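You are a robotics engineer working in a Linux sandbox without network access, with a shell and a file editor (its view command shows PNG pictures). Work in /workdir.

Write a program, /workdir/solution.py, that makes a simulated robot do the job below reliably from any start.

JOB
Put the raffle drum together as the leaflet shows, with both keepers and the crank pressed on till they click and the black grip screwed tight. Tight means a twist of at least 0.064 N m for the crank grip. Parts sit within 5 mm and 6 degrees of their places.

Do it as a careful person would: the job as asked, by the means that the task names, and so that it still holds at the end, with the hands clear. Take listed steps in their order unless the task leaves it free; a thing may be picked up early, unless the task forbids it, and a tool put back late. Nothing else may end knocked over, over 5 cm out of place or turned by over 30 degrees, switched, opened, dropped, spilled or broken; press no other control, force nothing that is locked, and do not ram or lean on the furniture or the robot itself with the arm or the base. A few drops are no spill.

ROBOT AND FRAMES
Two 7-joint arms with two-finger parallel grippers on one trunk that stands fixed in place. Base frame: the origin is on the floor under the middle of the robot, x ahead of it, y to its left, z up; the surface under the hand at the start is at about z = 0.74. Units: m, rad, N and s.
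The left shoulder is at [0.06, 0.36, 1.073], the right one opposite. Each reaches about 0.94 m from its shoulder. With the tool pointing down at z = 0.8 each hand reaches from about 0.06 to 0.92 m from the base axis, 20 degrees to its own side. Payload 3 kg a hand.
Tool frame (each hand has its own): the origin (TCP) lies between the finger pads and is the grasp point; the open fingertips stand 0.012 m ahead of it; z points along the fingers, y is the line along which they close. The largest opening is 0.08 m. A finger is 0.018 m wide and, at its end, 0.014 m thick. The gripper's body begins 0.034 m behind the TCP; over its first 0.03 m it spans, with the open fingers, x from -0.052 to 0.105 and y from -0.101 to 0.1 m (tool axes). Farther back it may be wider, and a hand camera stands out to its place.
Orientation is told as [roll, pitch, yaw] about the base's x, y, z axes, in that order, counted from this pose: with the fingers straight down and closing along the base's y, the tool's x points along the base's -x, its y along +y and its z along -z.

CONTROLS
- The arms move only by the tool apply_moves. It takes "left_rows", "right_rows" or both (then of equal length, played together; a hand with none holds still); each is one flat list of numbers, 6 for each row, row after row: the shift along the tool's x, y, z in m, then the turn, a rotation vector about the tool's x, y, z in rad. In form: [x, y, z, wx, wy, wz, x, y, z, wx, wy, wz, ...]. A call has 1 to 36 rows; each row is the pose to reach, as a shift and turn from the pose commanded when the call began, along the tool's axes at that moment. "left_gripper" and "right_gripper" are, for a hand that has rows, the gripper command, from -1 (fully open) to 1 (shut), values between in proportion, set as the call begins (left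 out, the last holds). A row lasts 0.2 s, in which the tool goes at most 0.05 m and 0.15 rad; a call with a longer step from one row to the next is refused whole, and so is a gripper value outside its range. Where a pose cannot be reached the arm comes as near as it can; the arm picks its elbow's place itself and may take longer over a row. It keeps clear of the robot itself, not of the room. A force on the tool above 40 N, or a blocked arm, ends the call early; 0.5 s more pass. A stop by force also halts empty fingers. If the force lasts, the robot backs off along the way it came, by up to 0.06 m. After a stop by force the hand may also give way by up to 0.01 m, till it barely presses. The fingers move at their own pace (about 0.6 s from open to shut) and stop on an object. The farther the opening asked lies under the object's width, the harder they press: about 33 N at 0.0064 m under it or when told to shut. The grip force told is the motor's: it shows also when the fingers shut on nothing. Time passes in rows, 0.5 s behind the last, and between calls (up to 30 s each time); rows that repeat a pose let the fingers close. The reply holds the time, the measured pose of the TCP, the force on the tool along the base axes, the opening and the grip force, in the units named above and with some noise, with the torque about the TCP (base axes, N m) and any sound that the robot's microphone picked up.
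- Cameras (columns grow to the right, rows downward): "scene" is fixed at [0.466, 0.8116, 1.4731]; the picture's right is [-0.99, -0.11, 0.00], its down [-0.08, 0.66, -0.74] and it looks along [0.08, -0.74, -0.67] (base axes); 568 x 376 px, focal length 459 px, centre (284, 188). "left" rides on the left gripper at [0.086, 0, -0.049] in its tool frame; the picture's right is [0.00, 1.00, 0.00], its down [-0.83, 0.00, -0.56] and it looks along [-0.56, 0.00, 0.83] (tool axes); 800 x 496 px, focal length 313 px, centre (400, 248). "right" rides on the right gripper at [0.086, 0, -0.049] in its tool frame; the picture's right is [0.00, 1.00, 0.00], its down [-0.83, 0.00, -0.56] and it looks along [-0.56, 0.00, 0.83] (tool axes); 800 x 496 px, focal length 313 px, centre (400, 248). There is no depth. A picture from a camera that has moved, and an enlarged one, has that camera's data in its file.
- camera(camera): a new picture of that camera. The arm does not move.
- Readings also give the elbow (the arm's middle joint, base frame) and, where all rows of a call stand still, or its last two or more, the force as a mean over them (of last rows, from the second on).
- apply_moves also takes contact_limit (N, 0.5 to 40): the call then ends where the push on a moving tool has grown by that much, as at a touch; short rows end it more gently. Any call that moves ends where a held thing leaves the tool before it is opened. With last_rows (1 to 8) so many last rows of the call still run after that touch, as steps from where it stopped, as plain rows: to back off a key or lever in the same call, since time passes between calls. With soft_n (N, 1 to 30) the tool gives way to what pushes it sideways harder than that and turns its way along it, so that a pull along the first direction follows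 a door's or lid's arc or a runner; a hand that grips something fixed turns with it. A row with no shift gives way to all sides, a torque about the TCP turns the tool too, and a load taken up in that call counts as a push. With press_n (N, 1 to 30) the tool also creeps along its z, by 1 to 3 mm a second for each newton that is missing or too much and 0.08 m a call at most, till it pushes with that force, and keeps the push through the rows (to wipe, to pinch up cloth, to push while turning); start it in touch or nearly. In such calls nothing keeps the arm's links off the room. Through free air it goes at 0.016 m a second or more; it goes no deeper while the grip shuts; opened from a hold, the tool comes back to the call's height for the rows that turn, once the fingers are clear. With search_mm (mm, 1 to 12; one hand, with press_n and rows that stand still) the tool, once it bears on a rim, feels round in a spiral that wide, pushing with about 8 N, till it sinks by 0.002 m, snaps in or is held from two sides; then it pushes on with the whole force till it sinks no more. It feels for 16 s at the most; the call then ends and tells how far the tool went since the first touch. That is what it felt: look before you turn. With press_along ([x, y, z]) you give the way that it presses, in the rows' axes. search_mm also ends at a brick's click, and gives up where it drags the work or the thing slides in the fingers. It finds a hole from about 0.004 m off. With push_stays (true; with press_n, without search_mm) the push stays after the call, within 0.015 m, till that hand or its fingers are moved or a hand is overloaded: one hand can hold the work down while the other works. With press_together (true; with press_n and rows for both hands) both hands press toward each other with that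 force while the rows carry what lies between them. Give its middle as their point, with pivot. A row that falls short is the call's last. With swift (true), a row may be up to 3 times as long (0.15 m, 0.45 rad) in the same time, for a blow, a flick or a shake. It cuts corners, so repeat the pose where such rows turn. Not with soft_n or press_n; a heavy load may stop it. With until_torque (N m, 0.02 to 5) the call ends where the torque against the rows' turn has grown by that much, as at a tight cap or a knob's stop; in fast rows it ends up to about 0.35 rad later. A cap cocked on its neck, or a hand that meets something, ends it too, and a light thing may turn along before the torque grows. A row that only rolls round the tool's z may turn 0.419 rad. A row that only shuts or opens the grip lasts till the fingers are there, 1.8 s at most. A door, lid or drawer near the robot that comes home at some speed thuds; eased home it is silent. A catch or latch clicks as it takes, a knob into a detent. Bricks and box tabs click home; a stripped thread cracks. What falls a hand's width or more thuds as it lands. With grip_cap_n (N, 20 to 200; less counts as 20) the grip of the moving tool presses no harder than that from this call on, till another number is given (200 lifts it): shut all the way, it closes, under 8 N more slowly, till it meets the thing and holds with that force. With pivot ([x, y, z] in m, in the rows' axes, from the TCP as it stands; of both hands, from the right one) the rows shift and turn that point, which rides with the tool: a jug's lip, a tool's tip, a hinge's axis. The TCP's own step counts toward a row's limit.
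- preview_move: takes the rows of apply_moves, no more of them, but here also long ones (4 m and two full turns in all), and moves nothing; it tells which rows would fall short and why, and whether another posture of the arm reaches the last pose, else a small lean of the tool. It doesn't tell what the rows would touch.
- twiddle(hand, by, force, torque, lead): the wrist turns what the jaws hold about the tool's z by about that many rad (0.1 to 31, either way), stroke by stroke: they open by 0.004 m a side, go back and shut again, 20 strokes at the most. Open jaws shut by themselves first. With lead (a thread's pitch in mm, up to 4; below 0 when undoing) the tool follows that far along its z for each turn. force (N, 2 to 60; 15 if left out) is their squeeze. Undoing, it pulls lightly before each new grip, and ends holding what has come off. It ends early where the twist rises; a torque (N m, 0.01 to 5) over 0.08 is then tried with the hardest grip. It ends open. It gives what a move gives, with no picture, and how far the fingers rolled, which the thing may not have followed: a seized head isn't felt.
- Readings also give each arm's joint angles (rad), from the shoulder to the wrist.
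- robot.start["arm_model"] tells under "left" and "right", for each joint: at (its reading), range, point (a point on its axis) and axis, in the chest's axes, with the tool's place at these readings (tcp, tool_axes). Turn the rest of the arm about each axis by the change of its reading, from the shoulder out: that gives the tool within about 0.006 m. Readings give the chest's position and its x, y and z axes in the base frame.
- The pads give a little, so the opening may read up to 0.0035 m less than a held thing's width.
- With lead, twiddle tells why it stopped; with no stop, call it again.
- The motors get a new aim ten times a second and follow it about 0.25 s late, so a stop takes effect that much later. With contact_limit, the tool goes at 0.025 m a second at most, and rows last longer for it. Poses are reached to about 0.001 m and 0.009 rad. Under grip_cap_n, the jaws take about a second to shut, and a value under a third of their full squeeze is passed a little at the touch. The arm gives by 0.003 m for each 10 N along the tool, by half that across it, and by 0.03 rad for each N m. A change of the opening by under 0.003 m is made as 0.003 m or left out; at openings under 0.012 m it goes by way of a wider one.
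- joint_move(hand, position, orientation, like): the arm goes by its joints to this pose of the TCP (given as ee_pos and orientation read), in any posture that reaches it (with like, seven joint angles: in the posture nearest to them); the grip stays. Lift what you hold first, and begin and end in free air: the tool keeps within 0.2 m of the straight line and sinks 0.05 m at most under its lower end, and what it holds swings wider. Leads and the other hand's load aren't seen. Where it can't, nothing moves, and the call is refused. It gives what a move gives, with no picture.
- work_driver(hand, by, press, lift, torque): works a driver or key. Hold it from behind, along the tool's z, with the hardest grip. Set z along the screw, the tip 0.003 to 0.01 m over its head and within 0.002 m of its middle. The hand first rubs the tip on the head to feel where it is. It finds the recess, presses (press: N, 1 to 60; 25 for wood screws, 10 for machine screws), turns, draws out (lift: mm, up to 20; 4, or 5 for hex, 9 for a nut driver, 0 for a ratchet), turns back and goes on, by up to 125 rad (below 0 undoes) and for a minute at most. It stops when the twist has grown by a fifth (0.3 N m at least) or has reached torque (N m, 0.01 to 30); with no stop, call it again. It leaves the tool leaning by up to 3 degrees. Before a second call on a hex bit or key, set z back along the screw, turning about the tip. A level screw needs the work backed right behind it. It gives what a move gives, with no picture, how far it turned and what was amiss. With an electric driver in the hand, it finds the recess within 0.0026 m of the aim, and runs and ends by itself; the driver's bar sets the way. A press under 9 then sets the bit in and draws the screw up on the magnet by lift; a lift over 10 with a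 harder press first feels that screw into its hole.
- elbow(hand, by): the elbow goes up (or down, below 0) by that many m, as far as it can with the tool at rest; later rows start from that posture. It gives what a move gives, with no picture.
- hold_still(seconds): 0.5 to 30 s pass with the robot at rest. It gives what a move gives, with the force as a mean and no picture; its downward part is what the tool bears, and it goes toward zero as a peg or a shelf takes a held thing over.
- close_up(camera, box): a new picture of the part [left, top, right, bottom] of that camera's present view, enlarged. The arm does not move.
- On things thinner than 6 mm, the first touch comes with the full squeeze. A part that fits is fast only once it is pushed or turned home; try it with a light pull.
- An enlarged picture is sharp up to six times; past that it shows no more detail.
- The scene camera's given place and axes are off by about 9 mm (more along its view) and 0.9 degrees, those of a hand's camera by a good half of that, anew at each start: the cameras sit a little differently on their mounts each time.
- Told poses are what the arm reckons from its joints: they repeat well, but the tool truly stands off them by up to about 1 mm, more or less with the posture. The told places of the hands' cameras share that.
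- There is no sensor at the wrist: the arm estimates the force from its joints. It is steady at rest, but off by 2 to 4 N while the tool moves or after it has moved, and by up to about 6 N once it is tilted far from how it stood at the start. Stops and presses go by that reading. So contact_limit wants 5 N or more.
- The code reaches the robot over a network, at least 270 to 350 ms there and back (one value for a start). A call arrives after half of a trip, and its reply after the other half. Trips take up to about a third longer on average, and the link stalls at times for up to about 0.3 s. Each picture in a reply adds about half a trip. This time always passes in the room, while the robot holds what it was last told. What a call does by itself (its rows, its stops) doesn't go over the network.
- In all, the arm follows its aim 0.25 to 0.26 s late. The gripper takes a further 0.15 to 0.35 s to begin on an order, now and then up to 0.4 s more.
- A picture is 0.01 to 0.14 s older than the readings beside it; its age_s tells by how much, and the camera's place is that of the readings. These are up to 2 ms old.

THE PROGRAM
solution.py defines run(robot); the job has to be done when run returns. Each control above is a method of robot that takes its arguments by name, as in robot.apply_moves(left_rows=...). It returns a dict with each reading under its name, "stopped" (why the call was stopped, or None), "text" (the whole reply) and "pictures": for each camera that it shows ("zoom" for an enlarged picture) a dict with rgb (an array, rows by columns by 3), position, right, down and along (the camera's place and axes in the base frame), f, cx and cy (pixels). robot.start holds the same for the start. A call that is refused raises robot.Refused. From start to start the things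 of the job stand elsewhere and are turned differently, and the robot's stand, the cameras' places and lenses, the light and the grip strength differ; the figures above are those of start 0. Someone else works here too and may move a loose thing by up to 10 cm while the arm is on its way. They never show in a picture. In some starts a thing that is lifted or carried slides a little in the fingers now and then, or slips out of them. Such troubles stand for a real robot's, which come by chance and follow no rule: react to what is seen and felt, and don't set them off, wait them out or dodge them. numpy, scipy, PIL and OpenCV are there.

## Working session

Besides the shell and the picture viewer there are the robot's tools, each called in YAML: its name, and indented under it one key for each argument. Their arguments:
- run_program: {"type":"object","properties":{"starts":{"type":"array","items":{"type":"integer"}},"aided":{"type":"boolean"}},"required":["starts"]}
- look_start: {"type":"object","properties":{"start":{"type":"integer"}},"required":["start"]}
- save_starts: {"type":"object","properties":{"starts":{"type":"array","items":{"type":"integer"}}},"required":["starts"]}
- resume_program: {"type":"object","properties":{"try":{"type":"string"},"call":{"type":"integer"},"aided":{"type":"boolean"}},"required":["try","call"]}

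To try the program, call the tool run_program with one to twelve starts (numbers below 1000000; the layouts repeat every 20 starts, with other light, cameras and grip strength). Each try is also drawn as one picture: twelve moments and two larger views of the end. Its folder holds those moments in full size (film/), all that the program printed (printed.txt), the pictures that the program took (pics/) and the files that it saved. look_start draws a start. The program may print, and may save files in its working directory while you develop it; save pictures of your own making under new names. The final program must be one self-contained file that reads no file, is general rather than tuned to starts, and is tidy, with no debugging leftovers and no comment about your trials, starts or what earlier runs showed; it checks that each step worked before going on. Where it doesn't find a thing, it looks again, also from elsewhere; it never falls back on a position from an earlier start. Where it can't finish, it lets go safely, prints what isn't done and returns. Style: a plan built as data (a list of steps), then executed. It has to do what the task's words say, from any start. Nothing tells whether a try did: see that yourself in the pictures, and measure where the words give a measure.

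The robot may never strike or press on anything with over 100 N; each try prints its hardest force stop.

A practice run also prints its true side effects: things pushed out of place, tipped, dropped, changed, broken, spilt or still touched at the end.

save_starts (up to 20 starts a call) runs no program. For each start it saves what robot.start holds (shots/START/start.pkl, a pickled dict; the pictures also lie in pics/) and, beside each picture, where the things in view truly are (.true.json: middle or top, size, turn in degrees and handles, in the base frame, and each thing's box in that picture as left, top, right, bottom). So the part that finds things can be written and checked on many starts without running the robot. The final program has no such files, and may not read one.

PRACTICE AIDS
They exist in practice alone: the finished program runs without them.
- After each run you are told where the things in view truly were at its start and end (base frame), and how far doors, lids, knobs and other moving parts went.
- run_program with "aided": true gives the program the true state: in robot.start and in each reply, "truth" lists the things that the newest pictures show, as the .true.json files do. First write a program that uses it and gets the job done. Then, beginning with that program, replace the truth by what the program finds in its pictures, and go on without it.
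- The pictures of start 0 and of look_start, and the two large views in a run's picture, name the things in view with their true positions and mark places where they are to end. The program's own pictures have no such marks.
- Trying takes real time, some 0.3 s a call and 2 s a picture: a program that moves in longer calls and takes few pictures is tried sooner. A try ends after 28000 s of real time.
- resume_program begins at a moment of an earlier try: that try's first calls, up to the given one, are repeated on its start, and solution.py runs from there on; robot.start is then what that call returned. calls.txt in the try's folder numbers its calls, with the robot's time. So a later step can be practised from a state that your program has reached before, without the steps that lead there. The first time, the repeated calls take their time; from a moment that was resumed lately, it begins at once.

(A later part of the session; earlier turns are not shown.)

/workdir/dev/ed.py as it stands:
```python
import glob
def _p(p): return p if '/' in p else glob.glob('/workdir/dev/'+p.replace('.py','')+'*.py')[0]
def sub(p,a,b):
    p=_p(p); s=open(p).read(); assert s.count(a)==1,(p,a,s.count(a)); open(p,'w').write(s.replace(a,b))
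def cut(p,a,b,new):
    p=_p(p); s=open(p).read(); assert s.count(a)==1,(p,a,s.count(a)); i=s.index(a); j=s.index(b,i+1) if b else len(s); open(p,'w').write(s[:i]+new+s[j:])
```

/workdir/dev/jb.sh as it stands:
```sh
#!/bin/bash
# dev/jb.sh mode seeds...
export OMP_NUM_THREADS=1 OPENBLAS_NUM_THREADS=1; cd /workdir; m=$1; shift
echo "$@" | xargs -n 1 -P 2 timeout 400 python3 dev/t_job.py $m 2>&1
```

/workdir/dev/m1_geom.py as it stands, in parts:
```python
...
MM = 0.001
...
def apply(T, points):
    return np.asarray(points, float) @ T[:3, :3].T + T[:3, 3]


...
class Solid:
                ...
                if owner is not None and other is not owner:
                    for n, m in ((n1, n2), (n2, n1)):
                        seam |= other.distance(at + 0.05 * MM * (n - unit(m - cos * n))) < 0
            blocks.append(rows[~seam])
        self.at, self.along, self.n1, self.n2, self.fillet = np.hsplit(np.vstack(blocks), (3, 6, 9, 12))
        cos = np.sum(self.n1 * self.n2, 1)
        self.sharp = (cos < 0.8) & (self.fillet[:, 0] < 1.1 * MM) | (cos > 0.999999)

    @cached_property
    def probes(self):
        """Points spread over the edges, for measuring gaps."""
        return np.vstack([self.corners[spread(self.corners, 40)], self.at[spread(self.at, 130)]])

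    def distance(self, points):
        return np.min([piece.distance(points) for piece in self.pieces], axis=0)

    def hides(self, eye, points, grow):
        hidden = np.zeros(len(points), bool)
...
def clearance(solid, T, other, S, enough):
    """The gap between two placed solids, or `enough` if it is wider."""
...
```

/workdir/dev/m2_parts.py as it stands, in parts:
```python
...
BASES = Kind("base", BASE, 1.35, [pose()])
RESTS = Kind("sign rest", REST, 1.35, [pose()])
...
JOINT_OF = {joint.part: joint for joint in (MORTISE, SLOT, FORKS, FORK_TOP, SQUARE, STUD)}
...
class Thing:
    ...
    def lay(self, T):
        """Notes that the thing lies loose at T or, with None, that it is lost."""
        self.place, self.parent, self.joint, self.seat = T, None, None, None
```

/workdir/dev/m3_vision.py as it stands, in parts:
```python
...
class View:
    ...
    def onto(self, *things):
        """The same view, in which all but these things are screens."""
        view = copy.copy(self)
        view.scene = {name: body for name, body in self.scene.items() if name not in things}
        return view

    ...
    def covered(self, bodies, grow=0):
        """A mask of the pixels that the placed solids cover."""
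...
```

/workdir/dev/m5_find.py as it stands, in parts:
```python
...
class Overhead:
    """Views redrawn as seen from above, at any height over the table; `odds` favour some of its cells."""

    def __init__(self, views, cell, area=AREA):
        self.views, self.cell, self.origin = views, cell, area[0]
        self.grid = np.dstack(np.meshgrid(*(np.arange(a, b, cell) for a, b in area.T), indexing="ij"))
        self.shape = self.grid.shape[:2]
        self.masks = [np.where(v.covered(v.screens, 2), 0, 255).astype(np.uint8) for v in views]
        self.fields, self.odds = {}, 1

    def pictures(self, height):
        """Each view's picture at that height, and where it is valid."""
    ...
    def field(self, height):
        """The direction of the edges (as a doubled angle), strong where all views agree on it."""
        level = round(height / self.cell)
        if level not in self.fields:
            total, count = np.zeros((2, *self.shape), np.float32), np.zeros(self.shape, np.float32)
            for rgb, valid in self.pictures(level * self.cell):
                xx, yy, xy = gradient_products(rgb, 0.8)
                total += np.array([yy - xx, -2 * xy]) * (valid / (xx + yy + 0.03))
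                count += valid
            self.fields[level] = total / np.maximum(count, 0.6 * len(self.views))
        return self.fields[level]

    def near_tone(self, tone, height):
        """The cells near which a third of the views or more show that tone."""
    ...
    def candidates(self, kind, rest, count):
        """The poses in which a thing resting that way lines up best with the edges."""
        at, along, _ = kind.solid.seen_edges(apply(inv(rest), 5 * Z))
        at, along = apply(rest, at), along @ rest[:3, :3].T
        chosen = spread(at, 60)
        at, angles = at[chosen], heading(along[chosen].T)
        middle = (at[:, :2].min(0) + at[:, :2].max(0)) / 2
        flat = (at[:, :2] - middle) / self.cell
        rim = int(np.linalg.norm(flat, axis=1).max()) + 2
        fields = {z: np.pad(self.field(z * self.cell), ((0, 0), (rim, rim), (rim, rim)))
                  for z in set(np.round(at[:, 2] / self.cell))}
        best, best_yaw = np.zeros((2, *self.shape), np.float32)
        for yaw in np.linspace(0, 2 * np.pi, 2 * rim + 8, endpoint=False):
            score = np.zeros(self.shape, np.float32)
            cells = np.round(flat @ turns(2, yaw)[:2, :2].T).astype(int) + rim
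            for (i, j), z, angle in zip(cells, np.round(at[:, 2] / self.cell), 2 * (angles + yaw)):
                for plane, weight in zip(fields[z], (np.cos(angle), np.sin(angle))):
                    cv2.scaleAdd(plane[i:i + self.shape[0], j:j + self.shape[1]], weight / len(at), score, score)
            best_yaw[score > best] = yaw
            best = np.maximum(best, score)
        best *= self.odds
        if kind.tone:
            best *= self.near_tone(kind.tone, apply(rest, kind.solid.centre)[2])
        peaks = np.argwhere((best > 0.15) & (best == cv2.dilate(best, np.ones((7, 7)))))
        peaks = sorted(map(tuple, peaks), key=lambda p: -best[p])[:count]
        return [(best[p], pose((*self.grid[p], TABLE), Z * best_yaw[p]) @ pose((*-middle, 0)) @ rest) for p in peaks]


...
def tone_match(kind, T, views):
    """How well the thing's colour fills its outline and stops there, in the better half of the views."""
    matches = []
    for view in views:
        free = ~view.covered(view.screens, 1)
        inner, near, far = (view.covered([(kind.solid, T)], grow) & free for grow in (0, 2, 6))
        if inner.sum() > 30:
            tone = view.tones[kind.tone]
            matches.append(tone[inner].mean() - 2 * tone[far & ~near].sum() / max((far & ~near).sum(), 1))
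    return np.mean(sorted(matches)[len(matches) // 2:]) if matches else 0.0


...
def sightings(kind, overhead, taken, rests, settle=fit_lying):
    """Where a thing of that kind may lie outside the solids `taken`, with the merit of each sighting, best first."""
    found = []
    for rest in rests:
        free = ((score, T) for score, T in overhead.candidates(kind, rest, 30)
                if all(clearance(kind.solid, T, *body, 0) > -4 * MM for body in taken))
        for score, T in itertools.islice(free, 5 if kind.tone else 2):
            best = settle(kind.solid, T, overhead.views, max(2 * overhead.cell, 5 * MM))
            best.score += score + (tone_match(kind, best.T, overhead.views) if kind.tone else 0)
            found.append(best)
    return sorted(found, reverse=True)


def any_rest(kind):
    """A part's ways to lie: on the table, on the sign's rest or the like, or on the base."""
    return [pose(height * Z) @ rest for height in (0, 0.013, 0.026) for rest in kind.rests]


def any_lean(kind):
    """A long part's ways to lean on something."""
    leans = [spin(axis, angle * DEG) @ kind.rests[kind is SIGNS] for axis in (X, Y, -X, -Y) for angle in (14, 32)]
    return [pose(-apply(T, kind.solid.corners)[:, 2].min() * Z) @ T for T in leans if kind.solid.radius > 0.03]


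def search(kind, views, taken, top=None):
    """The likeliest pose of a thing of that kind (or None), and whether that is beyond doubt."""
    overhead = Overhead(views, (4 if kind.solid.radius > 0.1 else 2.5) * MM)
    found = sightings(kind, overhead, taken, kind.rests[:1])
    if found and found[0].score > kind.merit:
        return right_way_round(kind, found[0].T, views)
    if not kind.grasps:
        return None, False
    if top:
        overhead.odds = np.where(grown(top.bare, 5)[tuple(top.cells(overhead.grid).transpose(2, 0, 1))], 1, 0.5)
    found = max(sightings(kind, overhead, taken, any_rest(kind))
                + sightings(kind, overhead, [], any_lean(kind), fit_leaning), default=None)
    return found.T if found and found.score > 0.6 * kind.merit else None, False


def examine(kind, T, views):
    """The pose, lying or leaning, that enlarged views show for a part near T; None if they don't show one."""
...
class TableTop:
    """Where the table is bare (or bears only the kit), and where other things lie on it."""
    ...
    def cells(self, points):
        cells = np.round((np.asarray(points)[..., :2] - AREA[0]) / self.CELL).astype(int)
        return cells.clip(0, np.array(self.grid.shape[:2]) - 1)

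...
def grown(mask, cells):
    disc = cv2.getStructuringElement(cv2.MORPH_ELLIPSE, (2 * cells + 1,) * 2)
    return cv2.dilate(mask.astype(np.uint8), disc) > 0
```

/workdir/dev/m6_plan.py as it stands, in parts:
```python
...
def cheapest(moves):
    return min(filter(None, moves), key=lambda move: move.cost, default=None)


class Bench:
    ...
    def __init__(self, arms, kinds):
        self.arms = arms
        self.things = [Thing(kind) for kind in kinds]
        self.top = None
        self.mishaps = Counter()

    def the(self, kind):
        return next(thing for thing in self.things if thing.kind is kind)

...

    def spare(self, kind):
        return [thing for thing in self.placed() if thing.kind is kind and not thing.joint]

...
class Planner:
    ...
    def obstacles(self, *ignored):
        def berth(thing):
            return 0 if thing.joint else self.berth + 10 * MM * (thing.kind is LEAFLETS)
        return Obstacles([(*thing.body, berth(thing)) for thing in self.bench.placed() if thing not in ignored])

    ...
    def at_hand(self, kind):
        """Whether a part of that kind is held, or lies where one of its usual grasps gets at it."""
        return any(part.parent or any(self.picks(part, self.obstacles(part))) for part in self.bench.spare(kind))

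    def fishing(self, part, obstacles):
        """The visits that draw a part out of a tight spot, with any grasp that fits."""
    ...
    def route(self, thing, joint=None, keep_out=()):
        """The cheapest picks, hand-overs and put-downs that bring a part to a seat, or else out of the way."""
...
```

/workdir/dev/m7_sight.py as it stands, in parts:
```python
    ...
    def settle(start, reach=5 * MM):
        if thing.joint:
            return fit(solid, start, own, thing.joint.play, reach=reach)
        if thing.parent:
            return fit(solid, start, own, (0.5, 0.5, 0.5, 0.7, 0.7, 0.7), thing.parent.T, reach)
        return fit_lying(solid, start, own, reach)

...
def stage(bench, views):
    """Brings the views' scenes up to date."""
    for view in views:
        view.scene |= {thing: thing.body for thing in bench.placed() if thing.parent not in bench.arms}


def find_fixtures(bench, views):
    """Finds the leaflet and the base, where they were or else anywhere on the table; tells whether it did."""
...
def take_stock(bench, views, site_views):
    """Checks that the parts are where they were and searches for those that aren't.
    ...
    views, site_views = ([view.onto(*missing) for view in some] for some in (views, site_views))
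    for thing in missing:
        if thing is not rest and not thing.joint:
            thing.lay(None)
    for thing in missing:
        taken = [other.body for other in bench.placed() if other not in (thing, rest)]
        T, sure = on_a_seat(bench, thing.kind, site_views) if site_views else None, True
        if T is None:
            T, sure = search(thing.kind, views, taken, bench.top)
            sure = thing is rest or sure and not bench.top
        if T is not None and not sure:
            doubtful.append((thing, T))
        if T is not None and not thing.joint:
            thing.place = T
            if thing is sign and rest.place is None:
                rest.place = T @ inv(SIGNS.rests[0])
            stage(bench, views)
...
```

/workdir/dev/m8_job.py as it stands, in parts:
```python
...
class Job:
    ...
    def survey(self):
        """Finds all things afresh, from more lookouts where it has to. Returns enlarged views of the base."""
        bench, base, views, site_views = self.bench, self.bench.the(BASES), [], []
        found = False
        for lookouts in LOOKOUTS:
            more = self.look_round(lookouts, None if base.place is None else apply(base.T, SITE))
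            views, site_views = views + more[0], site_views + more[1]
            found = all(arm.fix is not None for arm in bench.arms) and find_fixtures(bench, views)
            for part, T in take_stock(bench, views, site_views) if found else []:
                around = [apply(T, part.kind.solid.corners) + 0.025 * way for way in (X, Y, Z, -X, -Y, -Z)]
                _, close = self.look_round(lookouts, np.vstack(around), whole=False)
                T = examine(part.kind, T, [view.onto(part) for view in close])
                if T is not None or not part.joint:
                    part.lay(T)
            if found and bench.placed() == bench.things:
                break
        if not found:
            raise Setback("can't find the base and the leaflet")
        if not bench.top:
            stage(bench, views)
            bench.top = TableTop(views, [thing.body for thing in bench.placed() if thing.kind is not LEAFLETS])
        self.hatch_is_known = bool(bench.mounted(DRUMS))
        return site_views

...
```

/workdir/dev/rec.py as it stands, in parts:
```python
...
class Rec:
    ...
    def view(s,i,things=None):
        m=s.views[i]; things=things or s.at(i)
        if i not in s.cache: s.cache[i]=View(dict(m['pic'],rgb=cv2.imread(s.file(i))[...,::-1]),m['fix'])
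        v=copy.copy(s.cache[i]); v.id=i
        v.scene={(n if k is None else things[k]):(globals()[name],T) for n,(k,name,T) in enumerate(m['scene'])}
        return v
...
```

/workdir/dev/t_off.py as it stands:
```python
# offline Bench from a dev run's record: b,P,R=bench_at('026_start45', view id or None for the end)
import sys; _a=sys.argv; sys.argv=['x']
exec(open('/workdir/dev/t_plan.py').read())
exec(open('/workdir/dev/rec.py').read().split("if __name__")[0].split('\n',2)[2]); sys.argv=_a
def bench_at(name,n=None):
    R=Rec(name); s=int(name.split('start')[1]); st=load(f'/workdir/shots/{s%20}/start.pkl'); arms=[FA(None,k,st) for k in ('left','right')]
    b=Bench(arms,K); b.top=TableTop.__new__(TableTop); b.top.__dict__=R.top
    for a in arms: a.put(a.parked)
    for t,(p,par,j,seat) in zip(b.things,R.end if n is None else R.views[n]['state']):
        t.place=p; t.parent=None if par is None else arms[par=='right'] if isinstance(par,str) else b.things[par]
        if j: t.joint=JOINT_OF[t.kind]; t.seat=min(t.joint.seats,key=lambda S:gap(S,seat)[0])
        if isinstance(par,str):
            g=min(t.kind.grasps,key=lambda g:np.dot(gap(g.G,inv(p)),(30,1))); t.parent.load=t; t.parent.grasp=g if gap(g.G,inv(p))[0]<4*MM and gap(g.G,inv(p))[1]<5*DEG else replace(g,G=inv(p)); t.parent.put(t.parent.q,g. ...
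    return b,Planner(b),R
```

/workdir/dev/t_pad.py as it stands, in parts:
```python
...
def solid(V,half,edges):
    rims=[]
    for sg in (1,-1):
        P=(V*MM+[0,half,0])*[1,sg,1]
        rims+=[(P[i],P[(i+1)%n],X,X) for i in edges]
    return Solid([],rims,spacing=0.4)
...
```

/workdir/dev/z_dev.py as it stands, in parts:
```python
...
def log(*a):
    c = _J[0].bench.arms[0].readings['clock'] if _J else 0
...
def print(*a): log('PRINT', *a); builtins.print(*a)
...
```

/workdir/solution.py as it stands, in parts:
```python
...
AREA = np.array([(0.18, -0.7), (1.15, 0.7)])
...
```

View /workdir/pics/a.png

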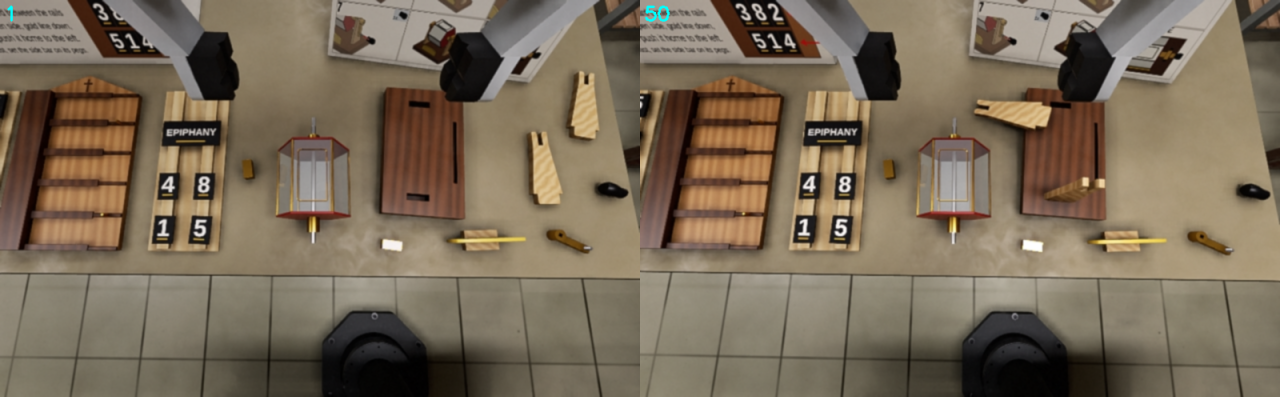

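```bash
cd /workdir; export OMP_NUM_THREADS=1 OPENBLAS_NUM_THREADS=1; cat > /tmp/e.py <<'E'
exec(open('dev/ed.py').read())
sub('m5','''table; `odds` favour some of its cells."""

    def __init__(self, views, cell, area=AREA):''','''table. Edges that the `earlier` views show too
    don't count."""

    def __init__(self, views, cell, area=AREA, earlier=()):''')
sub('m5','''        self.masks = [np.where(v.covered(v.screens, 2), 0, 255).astype(np.uint8) for v in views]
        self.fields, self.odds = {}, 1
''','''        self.masks = [255 * v.uncovered(2).astype(np.uint8) for v in views]
        self.earlier = earlier and Overhead(earlier, cell, area)
        self.fields = {}
''')
sub('m5','''            self.fields[level] = total / np.maximum(count, 0.6 * len(self.views))
''','''            self.fields[level] = total / np.maximum(count, 0.6 * len(self.views))
            if self.earlier:
                self.fields[level] -= self.earlier.field(height)
''')
sub('m5','        best *= self.odds\n','')
sub('m5','free = ~view.covered(view.screens, 1)','free = view.uncovered(1)')
sub('m3','''    @cached_property
    def tones''','''    def uncovered(self, grow):
        return ~self.covered(self.screens, grow)

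    @cached_property
    def tones''')
sub('m5','taken, top=None):','taken, earlier=()):')
sub('m5','else 2.5) * MM)\n','else 2.5) * MM, earlier=earlier)\n')
sub('m5','''    if top:
        overhead.odds = np.where(grown(top.bare, 5)[tuple(top.cells(overhead.grid).transpose(2, 0, 1))], 1, 0.5)
''','')
sub('m7','T, sure = search(thing.kind, views, taken, bench.top)','T, sure = search(thing.kind, [view.onto(*bench.stands()) for view in views], taken, bench.first_views)')
sub('m6','''        self.top = None
''','''        self.top, self.first_views = None, []
''')
sub('m6','''    def spare(self''','''    def stands(self):
        """The flat things that a part may have come to lie on since the start."""
        return [self.the(BASES), self.the(RESTS)] if self.top else []

    def spare(self''')
sub('m8','''            bench.top = TableTop(''','''            bench.first_views = views
            bench.top = TableTop(''')
sub('m8','[view.onto(part) for view in close]','[view.onto(part, *bench.stands()) for view in close]')
E
python3 /tmp/e.py; cat > dev/t_lost.py <<'E'
# replay every search for a lost part in dev runs
exec(open('/workdir/dev/t_off.py').read())
import re
for d in sorted(sum((glob.glob('/workdir/runs/'+a) for a in sys.argv[1:]),[])):
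    name=d.split('/')[-1]; L=open(d+'/log.txt').read().split('\n'); ids=None
    for n,l in enumerate(L):
        if 'sight leaflet' in l: ids=eval(re.search(r'\[[0-9, ]*\]',l).group())
        if ' search ' in l and ids and len(ids)<5:
            ex=next((x for x in L[n:n+12] if 'examine' in x),'')
            b,P,R=bench_at(name,ids[0]); b0=bench_at(name,4)[0]; b.first_views=[R.view(i,b0.things) for i in range(4)]; stage(b0,b.first_views)
            views=[R.view(i,b.things) for i in ids]; site=[R.view(i+1,b.things) for i in ids]; ids=None; sc=[]
            _s=sightings
            def sightings(*a):
                r=_s(*a); sc.extend((f.score,apply(f.T,a[0].solid.centre)) for f in r); return r
            t0=time.time(); find_fixtures(b,views); D=take_stock(b,views,site); sightings=_s
            for t,T in D:
                c=apply(T,t.kind.solid.centre); top=max(s for s,p in sc if np.linalg.norm(p-c)<0.03); junk=max([s for s,p in sc if np.linalg.norm(p-c)>0.05],default=0)
                close=[R.view(i,b.things).onto(t,*b.stands()) for i in eval(re.search(r'\[[0-9, ]*\]',ex).group())] if ex else []
                T2=examine(t.kind,T,close) if close and 'False' not in ex else examine(t.kind,T,[v.onto(t,*b.stands()) for v in site])
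                print(name,t.kind.name,T[:3,3],'%.2f/%.2f'%(top,junk),T2 is not None and (T2[:3,3].round(3).tolist(),T2[2,:3].round(2).tolist()),'WAS',ex.split('] ',1)[-1],'%.0fs'%(time.time()-t0),flush=True)
            if not D: print(name,'nothing',l)
E
(python3 dev/t_lost.py '029_start10*' '029_start113' & python3 dev/t_lost.py '029_start11[4-9]'; wait) | cut -c5-190
```

```text
start118 post [ 0.502 -0.104  0.749] 1.61/0.00 ([0.503, -0.104, 0.748], [1.0, 0.0, 0.0]) WAS ([0.503, -0.104, 0.748], [1.0, 0.0, 0.0]) 13s
start105 drum [0.536 0.286 0.796] 1.29/0.00 ([0.536, 0.286, 0.796], [0.0, -0.0, 1.0]) WAS ([0.536, 0.286, 0.796], [0.0, 0.0, 1.0]) 15s
start106 post [ 0.71  -0.225  0.748] 1.71/0.00 ([0.71, -0.225, 0.748], [1.0, 0.0, 0.0]) WAS ([0.71, -0.225, 0.748], [1.0, 0.0, 0.0]) 9s
start106 post [0.824 0.17  0.747] 1.61/0.00 ([0.825, 0.17, 0.746], [1.0, 0.0, -0.0]) WAS ([0.825, 0.17, 0.746], [1.0, 0.0, -0.0]) 8s
start118 crank [ 0.431 -0.124  0.742] 2.07/0.71 ([0.431, -0.124, 0.744], [0.0, 0.0, 1.0]) WAS ([0.431, -0.124, 0.744], [0.0, 0.0, 1.0]) 26s
start106 post [0.771 0.085 0.778] 1.55/1.38 ([0.771, 0.085, 0.779], [0.96, 0.08, -0.25]) WAS False 17s
start118 grip [0.43  0.005 0.75 ] 2.17/1.20 ([0.43, 0.005, 0.75], [0.98, 0.04, 0.17]) WAS ([0.43, 0.005, 0.75], [0.96, 0.23, 0.18]) 16s
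start119 post [ 0.745 -0.127  0.749] 1.55/0.00 ([0.745, -0.127, 0.749], [1.0, 0.0, -0.0]) WAS ([0.745, -0.127, 0.749], [1.0, 0.0, -0.0]) 9s
start109 crank [ 0.408 -0.11   0.74 ] 2.06/0.96 ([0.409, -0.11, 0.741], [0.0, -0.0, 1.0]) WAS ([0.409, -0.11, 0.741], [0.0, -0.0, 1.0]) 22s
start119 drum [0.762 0.345 0.797] 1.15/0.00 ([0.764, 0.344, 0.796], [0.0, 0.02, 1.0]) WAS ([0.764, 0.344, 0.796], [0.0, 0.02, 1.0]) 14s
start109 grip [ 0.404 -0.102  0.75 ] 2.42/1.03 ([0.403, -0.102, 0.749], [0.99, 0.0, 0.1]) WAS ([0.402, -0.101, 0.749], [0.99, 0.0, 0.1]) 16s
start119 crank [ 0.731 -0.148  0.742] 1.68/0.96 ([0.739, -0.201, 0.754], [-1.0, 0.06, 0.0]) WAS ([0.739, -0.201, 0.754], [-1.0, 0.06, 0.0]) 23s
start113 sign [0.481 0.093 0.749] 2.64/1.41 ([0.481, 0.093, 0.747], [0.04, 0.96, 0.28]) WAS ([0.482, 0.093, 0.747], [0.05, 0.97, 0.25]) 27s
start119 crank [ 0.603 -0.168  0.743] 1.83/1.29 ([0.61, -0.163, 0.751], [-1.0, 0.06, -0.0]) WAS ([0.61, -0.163, 0.751], [-1.0, 0.06, -0.0]) 40s
start113 sign [ 0.53  -0.195  0.745] 2.75/1.17 ([0.53, -0.195, 0.745], [0.0, 1.0, -0.0]) WAS ([0.53, -0.195, 0.745], [0.0, 1.0, -0.0]) 27s
start119 grip [ 0.521 -0.06   0.751] 1.98/0.95 ([0.522, -0.06, 0.75], [0.99, 0.0, 0.1]) WAS ([0.522, -0.06, 0.75], [0.99, -0.0, 0.1]) 14s
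```

```bash
cd /workdir; export OMP_NUM_THREADS=1 OPENBLAS_NUM_THREADS=1; cat > /tmp/e.py <<'E'
exec(open('dev/ed.py').read())
cut('m5','    found = []\n    for rest in rests:','def any_rest(','''    def is_free(T, overlap):
        return all(clearance(kind.solid, T, *body, 0) > -overlap for body in taken)

    found = []
    for rest in rests:
        free = ((score, T) for score, T in overhead.candidates(kind, rest, 30) if is_free(T, kind.solid.radius / 7))
        for score, T in itertools.islice(free, 5 if kind.tone else 3):
            best = settle(kind.solid, T, overhead.views, max(2 * overhead.cell, 5 * MM))
            best.score += score + (tone_match(kind, best.T, overhead.views) if kind.tone else 0)
            found += [best] * is_free(best.T, 5 * MM)
    return sorted(found, reverse=True)


''')
sub('m5','sightings(kind, overhead, [], any_lean(kind), fit_leaning)','sightings(kind, overhead, taken, any_lean(kind), fit_leaning)')
E
python3 /tmp/e.py; cat >> dev/t_lost.py <<'E'
            elif os.environ.get('ROUTE'): t.lay(T2); print(P.at_hand(t.kind),[(m.action,m.arm.name,round(m.cost,1)) for m in P.route(t,JOINT_OF[t.kind]) or []],bool(cheapest(P.fishing(t,P.obstacles(t)))))
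E
ROUTE=1 python3 dev/t_lost.py 029_start106 | tail -2 | cut -c1-200; time dev/jb.sh plain $(seq 0 19) | cut -c1-150
```

```text
029_start106 post [0.771 0.085 0.778] 1.55/1.14 ([0.771, 0.085, 0.779], [0.96, 0.08, -0.25]) WAS False 22s
False [] True
0 ok P| P| S| D| K| K| C| G| 18s
1 ok P| P| S| D| K| K| put:c C| put:g G| 23s
2 ok P| P| S| D| K| K| put:c C| G| 19s
3 ok P| P| S| D| K| K| C| G| 22s
4 ok P| P| S| D| K| K| make make C| G| 19s
5 ok P| P| S| D| K| K| make put:c C| G| 31s
6 ok P| P| S| D| K| K| make C| put:g G| 27s
8 ok P| P| S| D| K| K| make make C| put:g G| 20s
7 ok P| P| make S| D| K| K| make C| put:g G| 36s
9 ok P| P| S| D| K| K| make C| G| 21s
10 ok P| P| S| D| K| K| C| put:g G| 28s
11 ok put:c P| P| S| D| K| K| C| G| 17s
13 ok put:k P| P| S| D| put:k K| K| C| put:g G| 20s
12 ok put:k P| P| S| D| K| K| C| put:g G| 33s
14 ok P| P| S| D| K| K| make C| G| 20s
15 rough P| P| S| D| K| K| make put:c C| G| !the left arm has no clear way! 31s
16 ok P| P| S| D| K| K| make C| G| 23s
18 ok P| P| S| D| K| K| C| G| 21s
17 ok P| P| S| D| K| K| C| put:g G| 28s
19 ok P| P| S| D| K| K| C| put:g G| 28s
real	4m19.202s
user	8m9.093s
sys	0m2.700s
```

```bash
cd /workdir && cat dev/build.sh && cat dev/z_dev.py && wc -l dev/m*.py && dev/build.sh dev/z_dev.py && python -c "import ast;ast.parse(open('solution.py').read())" && wc solution.py
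```

```text
#!/bin/bash
cd /workdir; cat dev/m[0-9]*_*.py "$@" > solution.py; python3 -m py_compile solution.py


# ======== dev logging ========
import pickle, time, traceback, sys, builtins
np.set_printoptions(precision=2, suppress=True, linewidth=200)
_f = open('log.txt', 'a'); _depth = [0]; _J = []; _views = []; _rec = []
def log(*a):
    c = _J[0].bench.arms[0].readings['clock'] if _J else 0
    builtins.print('%6.1f' % c, ' ' * _depth[0], *a, file=_f, flush=True)
def print(*a): log('PRINT', *a); builtins.print(*a)
def _d(A, B): return '[%s | %s]' % tuple(' '.join('%.1f' % x for x in v) for v in np.split(twist(inv(A) @ B) / np.repeat([MM, DEG], 3), 2))
def _n(x):
    if isinstance(x, Thing): return x.kind.name
    if isinstance(x, Arm): return x.name
    if isinstance(x, Joint): return x.part.name
    if isinstance(x, Move): return '%s g%s c%.1f at%s' % (x.arm.name, [k.grasps.index(x.grasp) for k in KIT if x.grasp in k.grasps][:1], x.cost, x.T[:3, 3].round(3).tolist())
    if isinstance(x, list): return '[%d]' % len(x) if len(x) > 3 or not all(isinstance(y, Thing) for y in x) else str([_n(y) for y in x])
    return str(x)[:60]
def _trace(cls, name):
    f = getattr(cls, name)
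    def g(self, *a, **k):
        log(name.upper(), *map(_n, a)); _depth[0] += 1
        try: return f(self, *a, **k)
        finally: _depth[0] -= 1
    setattr(cls, name, g)
    for s in PLAN:
        if s.skill is f: s.skill = g
for _x in 'survey bring take pick hand_over put set_down seat press_home steady make_room mount turn_crank tighten inspect'.split(): _trace(Job, _x)
_init = Job.__init__
def _i(self, robot): _init(self, robot); _J[:] = [self]
Job.__init__ = _i
_call = Arm.call
def _c(self, control, **k):
    def ctl(**k):
        try: r = control(**k)
        except self.robot.Refused as e: log('refused', e); raise
        self.readings.update(r)
        extra = [l for l in r['text'].split('\n') if not l.startswith(('left_', 'right_', 'chest', 'clock', 'stopped')) and 'joints allow' not in l and 'stops so far' not in l]
        tag = 'swing' if 'like' in k else 'twiddle' if 'by' in k else 'jaws' if self.name + '_gripper' in k else 'touch' if 'contact_limit' in k else 'line'
        far = gap(self.aim, self.T)[0] > 0.002 or 'like' in k and np.abs(self.q - k['like']).max() > 0.15
        if tag != 'swing' or extra or r['stopped'] or far:
            log('.', self.name[0], tag, _d(self.aim, self.T), 'F', self.reading('ft_force').tolist(), 'w%.1f' % (self.width * 1000), (r['stopped'] or '')[:70], extra or '', 'POSTURE %s %s' % (self.q, np.array(k['like'])) if 'like' in k and far else '')
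        return r
    return _call(self, ctl, **k)
Arm.call = _c
_cal = Arm.calibrate
def _k(self):
    r = _cal(self); log('cal', self.name, r and _d(np.eye(4), self.fix)); return r
Arm.calibrate = _k
_SOL = {id(v): k for k, v in list(globals().items()) if isinstance(v, Solid)}
def _state():
    b = _J[0].bench
    ix = lambda p: None if p is None else p.name if isinstance(p, Arm) else b.things.index(p)
    return [(t.place, ix(t.parent), t.joint and t.joint.part.name, t.seat) for t in b.things]
_look = look; _pic = Arm.picture; _last = []
def _p(self, *a, **k): _last[:] = [_pic(self, *a, **k)]; return _last[0]
Arm.picture = _p
def look(bench, arm, points=None, **k):
    v = _look(bench, arm, points, **k); v.id = len(_views); p = {k: x for k, x in _last[0].items() if k != 'rgb'}
    _views.append(dict(pic=p, sum=int(np.asarray(_last[0]['rgb'], np.int64).sum()), fix=v.fix, arm=arm.name, state=_state(), tools=[a.T for a in bench.arms],
                       scene=[(bench.things.index(k) if isinstance(k, Thing) else None, _SOL[id(s)], T) for k, (s, T) in v.scene.items()]))
    return v
_sight = sight
def sight(thing, views, *a):
    f = _sight(thing, views, *a); _rec.append(('sight', _J[0].bench.things.index(thing), [v.id for v in views], _state(), f.T, f.score))
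    log('sight', thing.kind.name, [v.id for v in views], '%.2f/%.2f' % (f.score, f.share), _d(thing.T, f.T), 'seat' + _d(thing.parent.T @ thing.seat, f.T) if thing.joint else ''); return f
_fit = fit; _best = [0]
def fit(*a, **k):
    f = _fit(*a, **k); _best.append(f.score); return f
_ll = sight_load
def sight_load(p, view):
    before = p.place; _best[:] = []; st = _state(); f = _ll(p, view); P = inv(view.tool) @ f.T
    log('load', p.kind.name, view.id, '%.2f %.2f' % (_best[0], f.score), _d(np.eye(4), P @ inv(before)), 'vs grasp', _d(np.eye(4), P @ p.parent.grasp.G), 'SLID%d' % len(_best) if len(_best) > 1 else '')
    _rec.append(('load', _J[0].bench.things.index(p), [view.id], st, P, f.score))
    return f
_oas = on_a_seat
def on_a_seat(bench, kind, views):
    _best[:] = [0]; f = _oas(bench, kind, views); log('on_a_seat', kind.name, '%.2f' % max(_best), f is not None); return f
_fr = find_roll; _ev = evidence; _evs = []
def evidence(*a, **k): _evs.append(_ev(*a, **k)); return _evs[-1]
def find_roll(bench, views):
    _evs[:] = []; _fr(bench, views); log('roll', np.round(_evs).tolist())
TRIES = 6
_search = search
def search(kind, *a, **k):
    f = _search(kind, *a, **k); log('search', kind.name, f[0] is not None and f[0][:3, 3].round(3).tolist(), f[1]); return f
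_examine = examine
def examine(kind, T, views):
    f = _examine(kind, T, views); log('examine', kind.name, [v.id for v in views], f is not None and (f[:3, 3].round(3).tolist(), f[2, :3].round(2).tolist()))
    if f is not None: _rec.append(('examine', KIT.index(kind), [v.id for v in views], _state(), f, 1))
    return f
_h = Job.height
def _hh(self, *a): r = _h(self, *a); log('height %.1f' % (r * 1000)); return r
Job.height = _hh
_run = run
def run(robot):
    t0 = time.time()
    try: _run(robot)
    except Exception: log(traceback.format_exc()); builtins.print(traceback.format_exc()[-700:])
    finally:
        pickle.dump((_views, _rec, _J[0].bench.top and _J[0].bench.top.__dict__, _state(), {k: v for k, v in _J[0].bench.arms[0].readings.items() if k != 'pictures'}), open('rec.pkl', 'wb'))
        log('END real %.0f cpu %.0f views %d' % (time.time() - t0, time.process_time(), len(_views)))
   224 dev/m1_geom.py
   226 dev/m2_parts.py
   197 dev/m3_vision.py
   214 dev/m4_arm.py
   220 dev/m5_find.py
   502 dev/m6_plan.py
   161 dev/m7_sight.py
   449 dev/m8_job.py
    47 dev/m9_main.py
    12 dev/mont.py
  2252 total
  2342  14100 114477 solution.py
```

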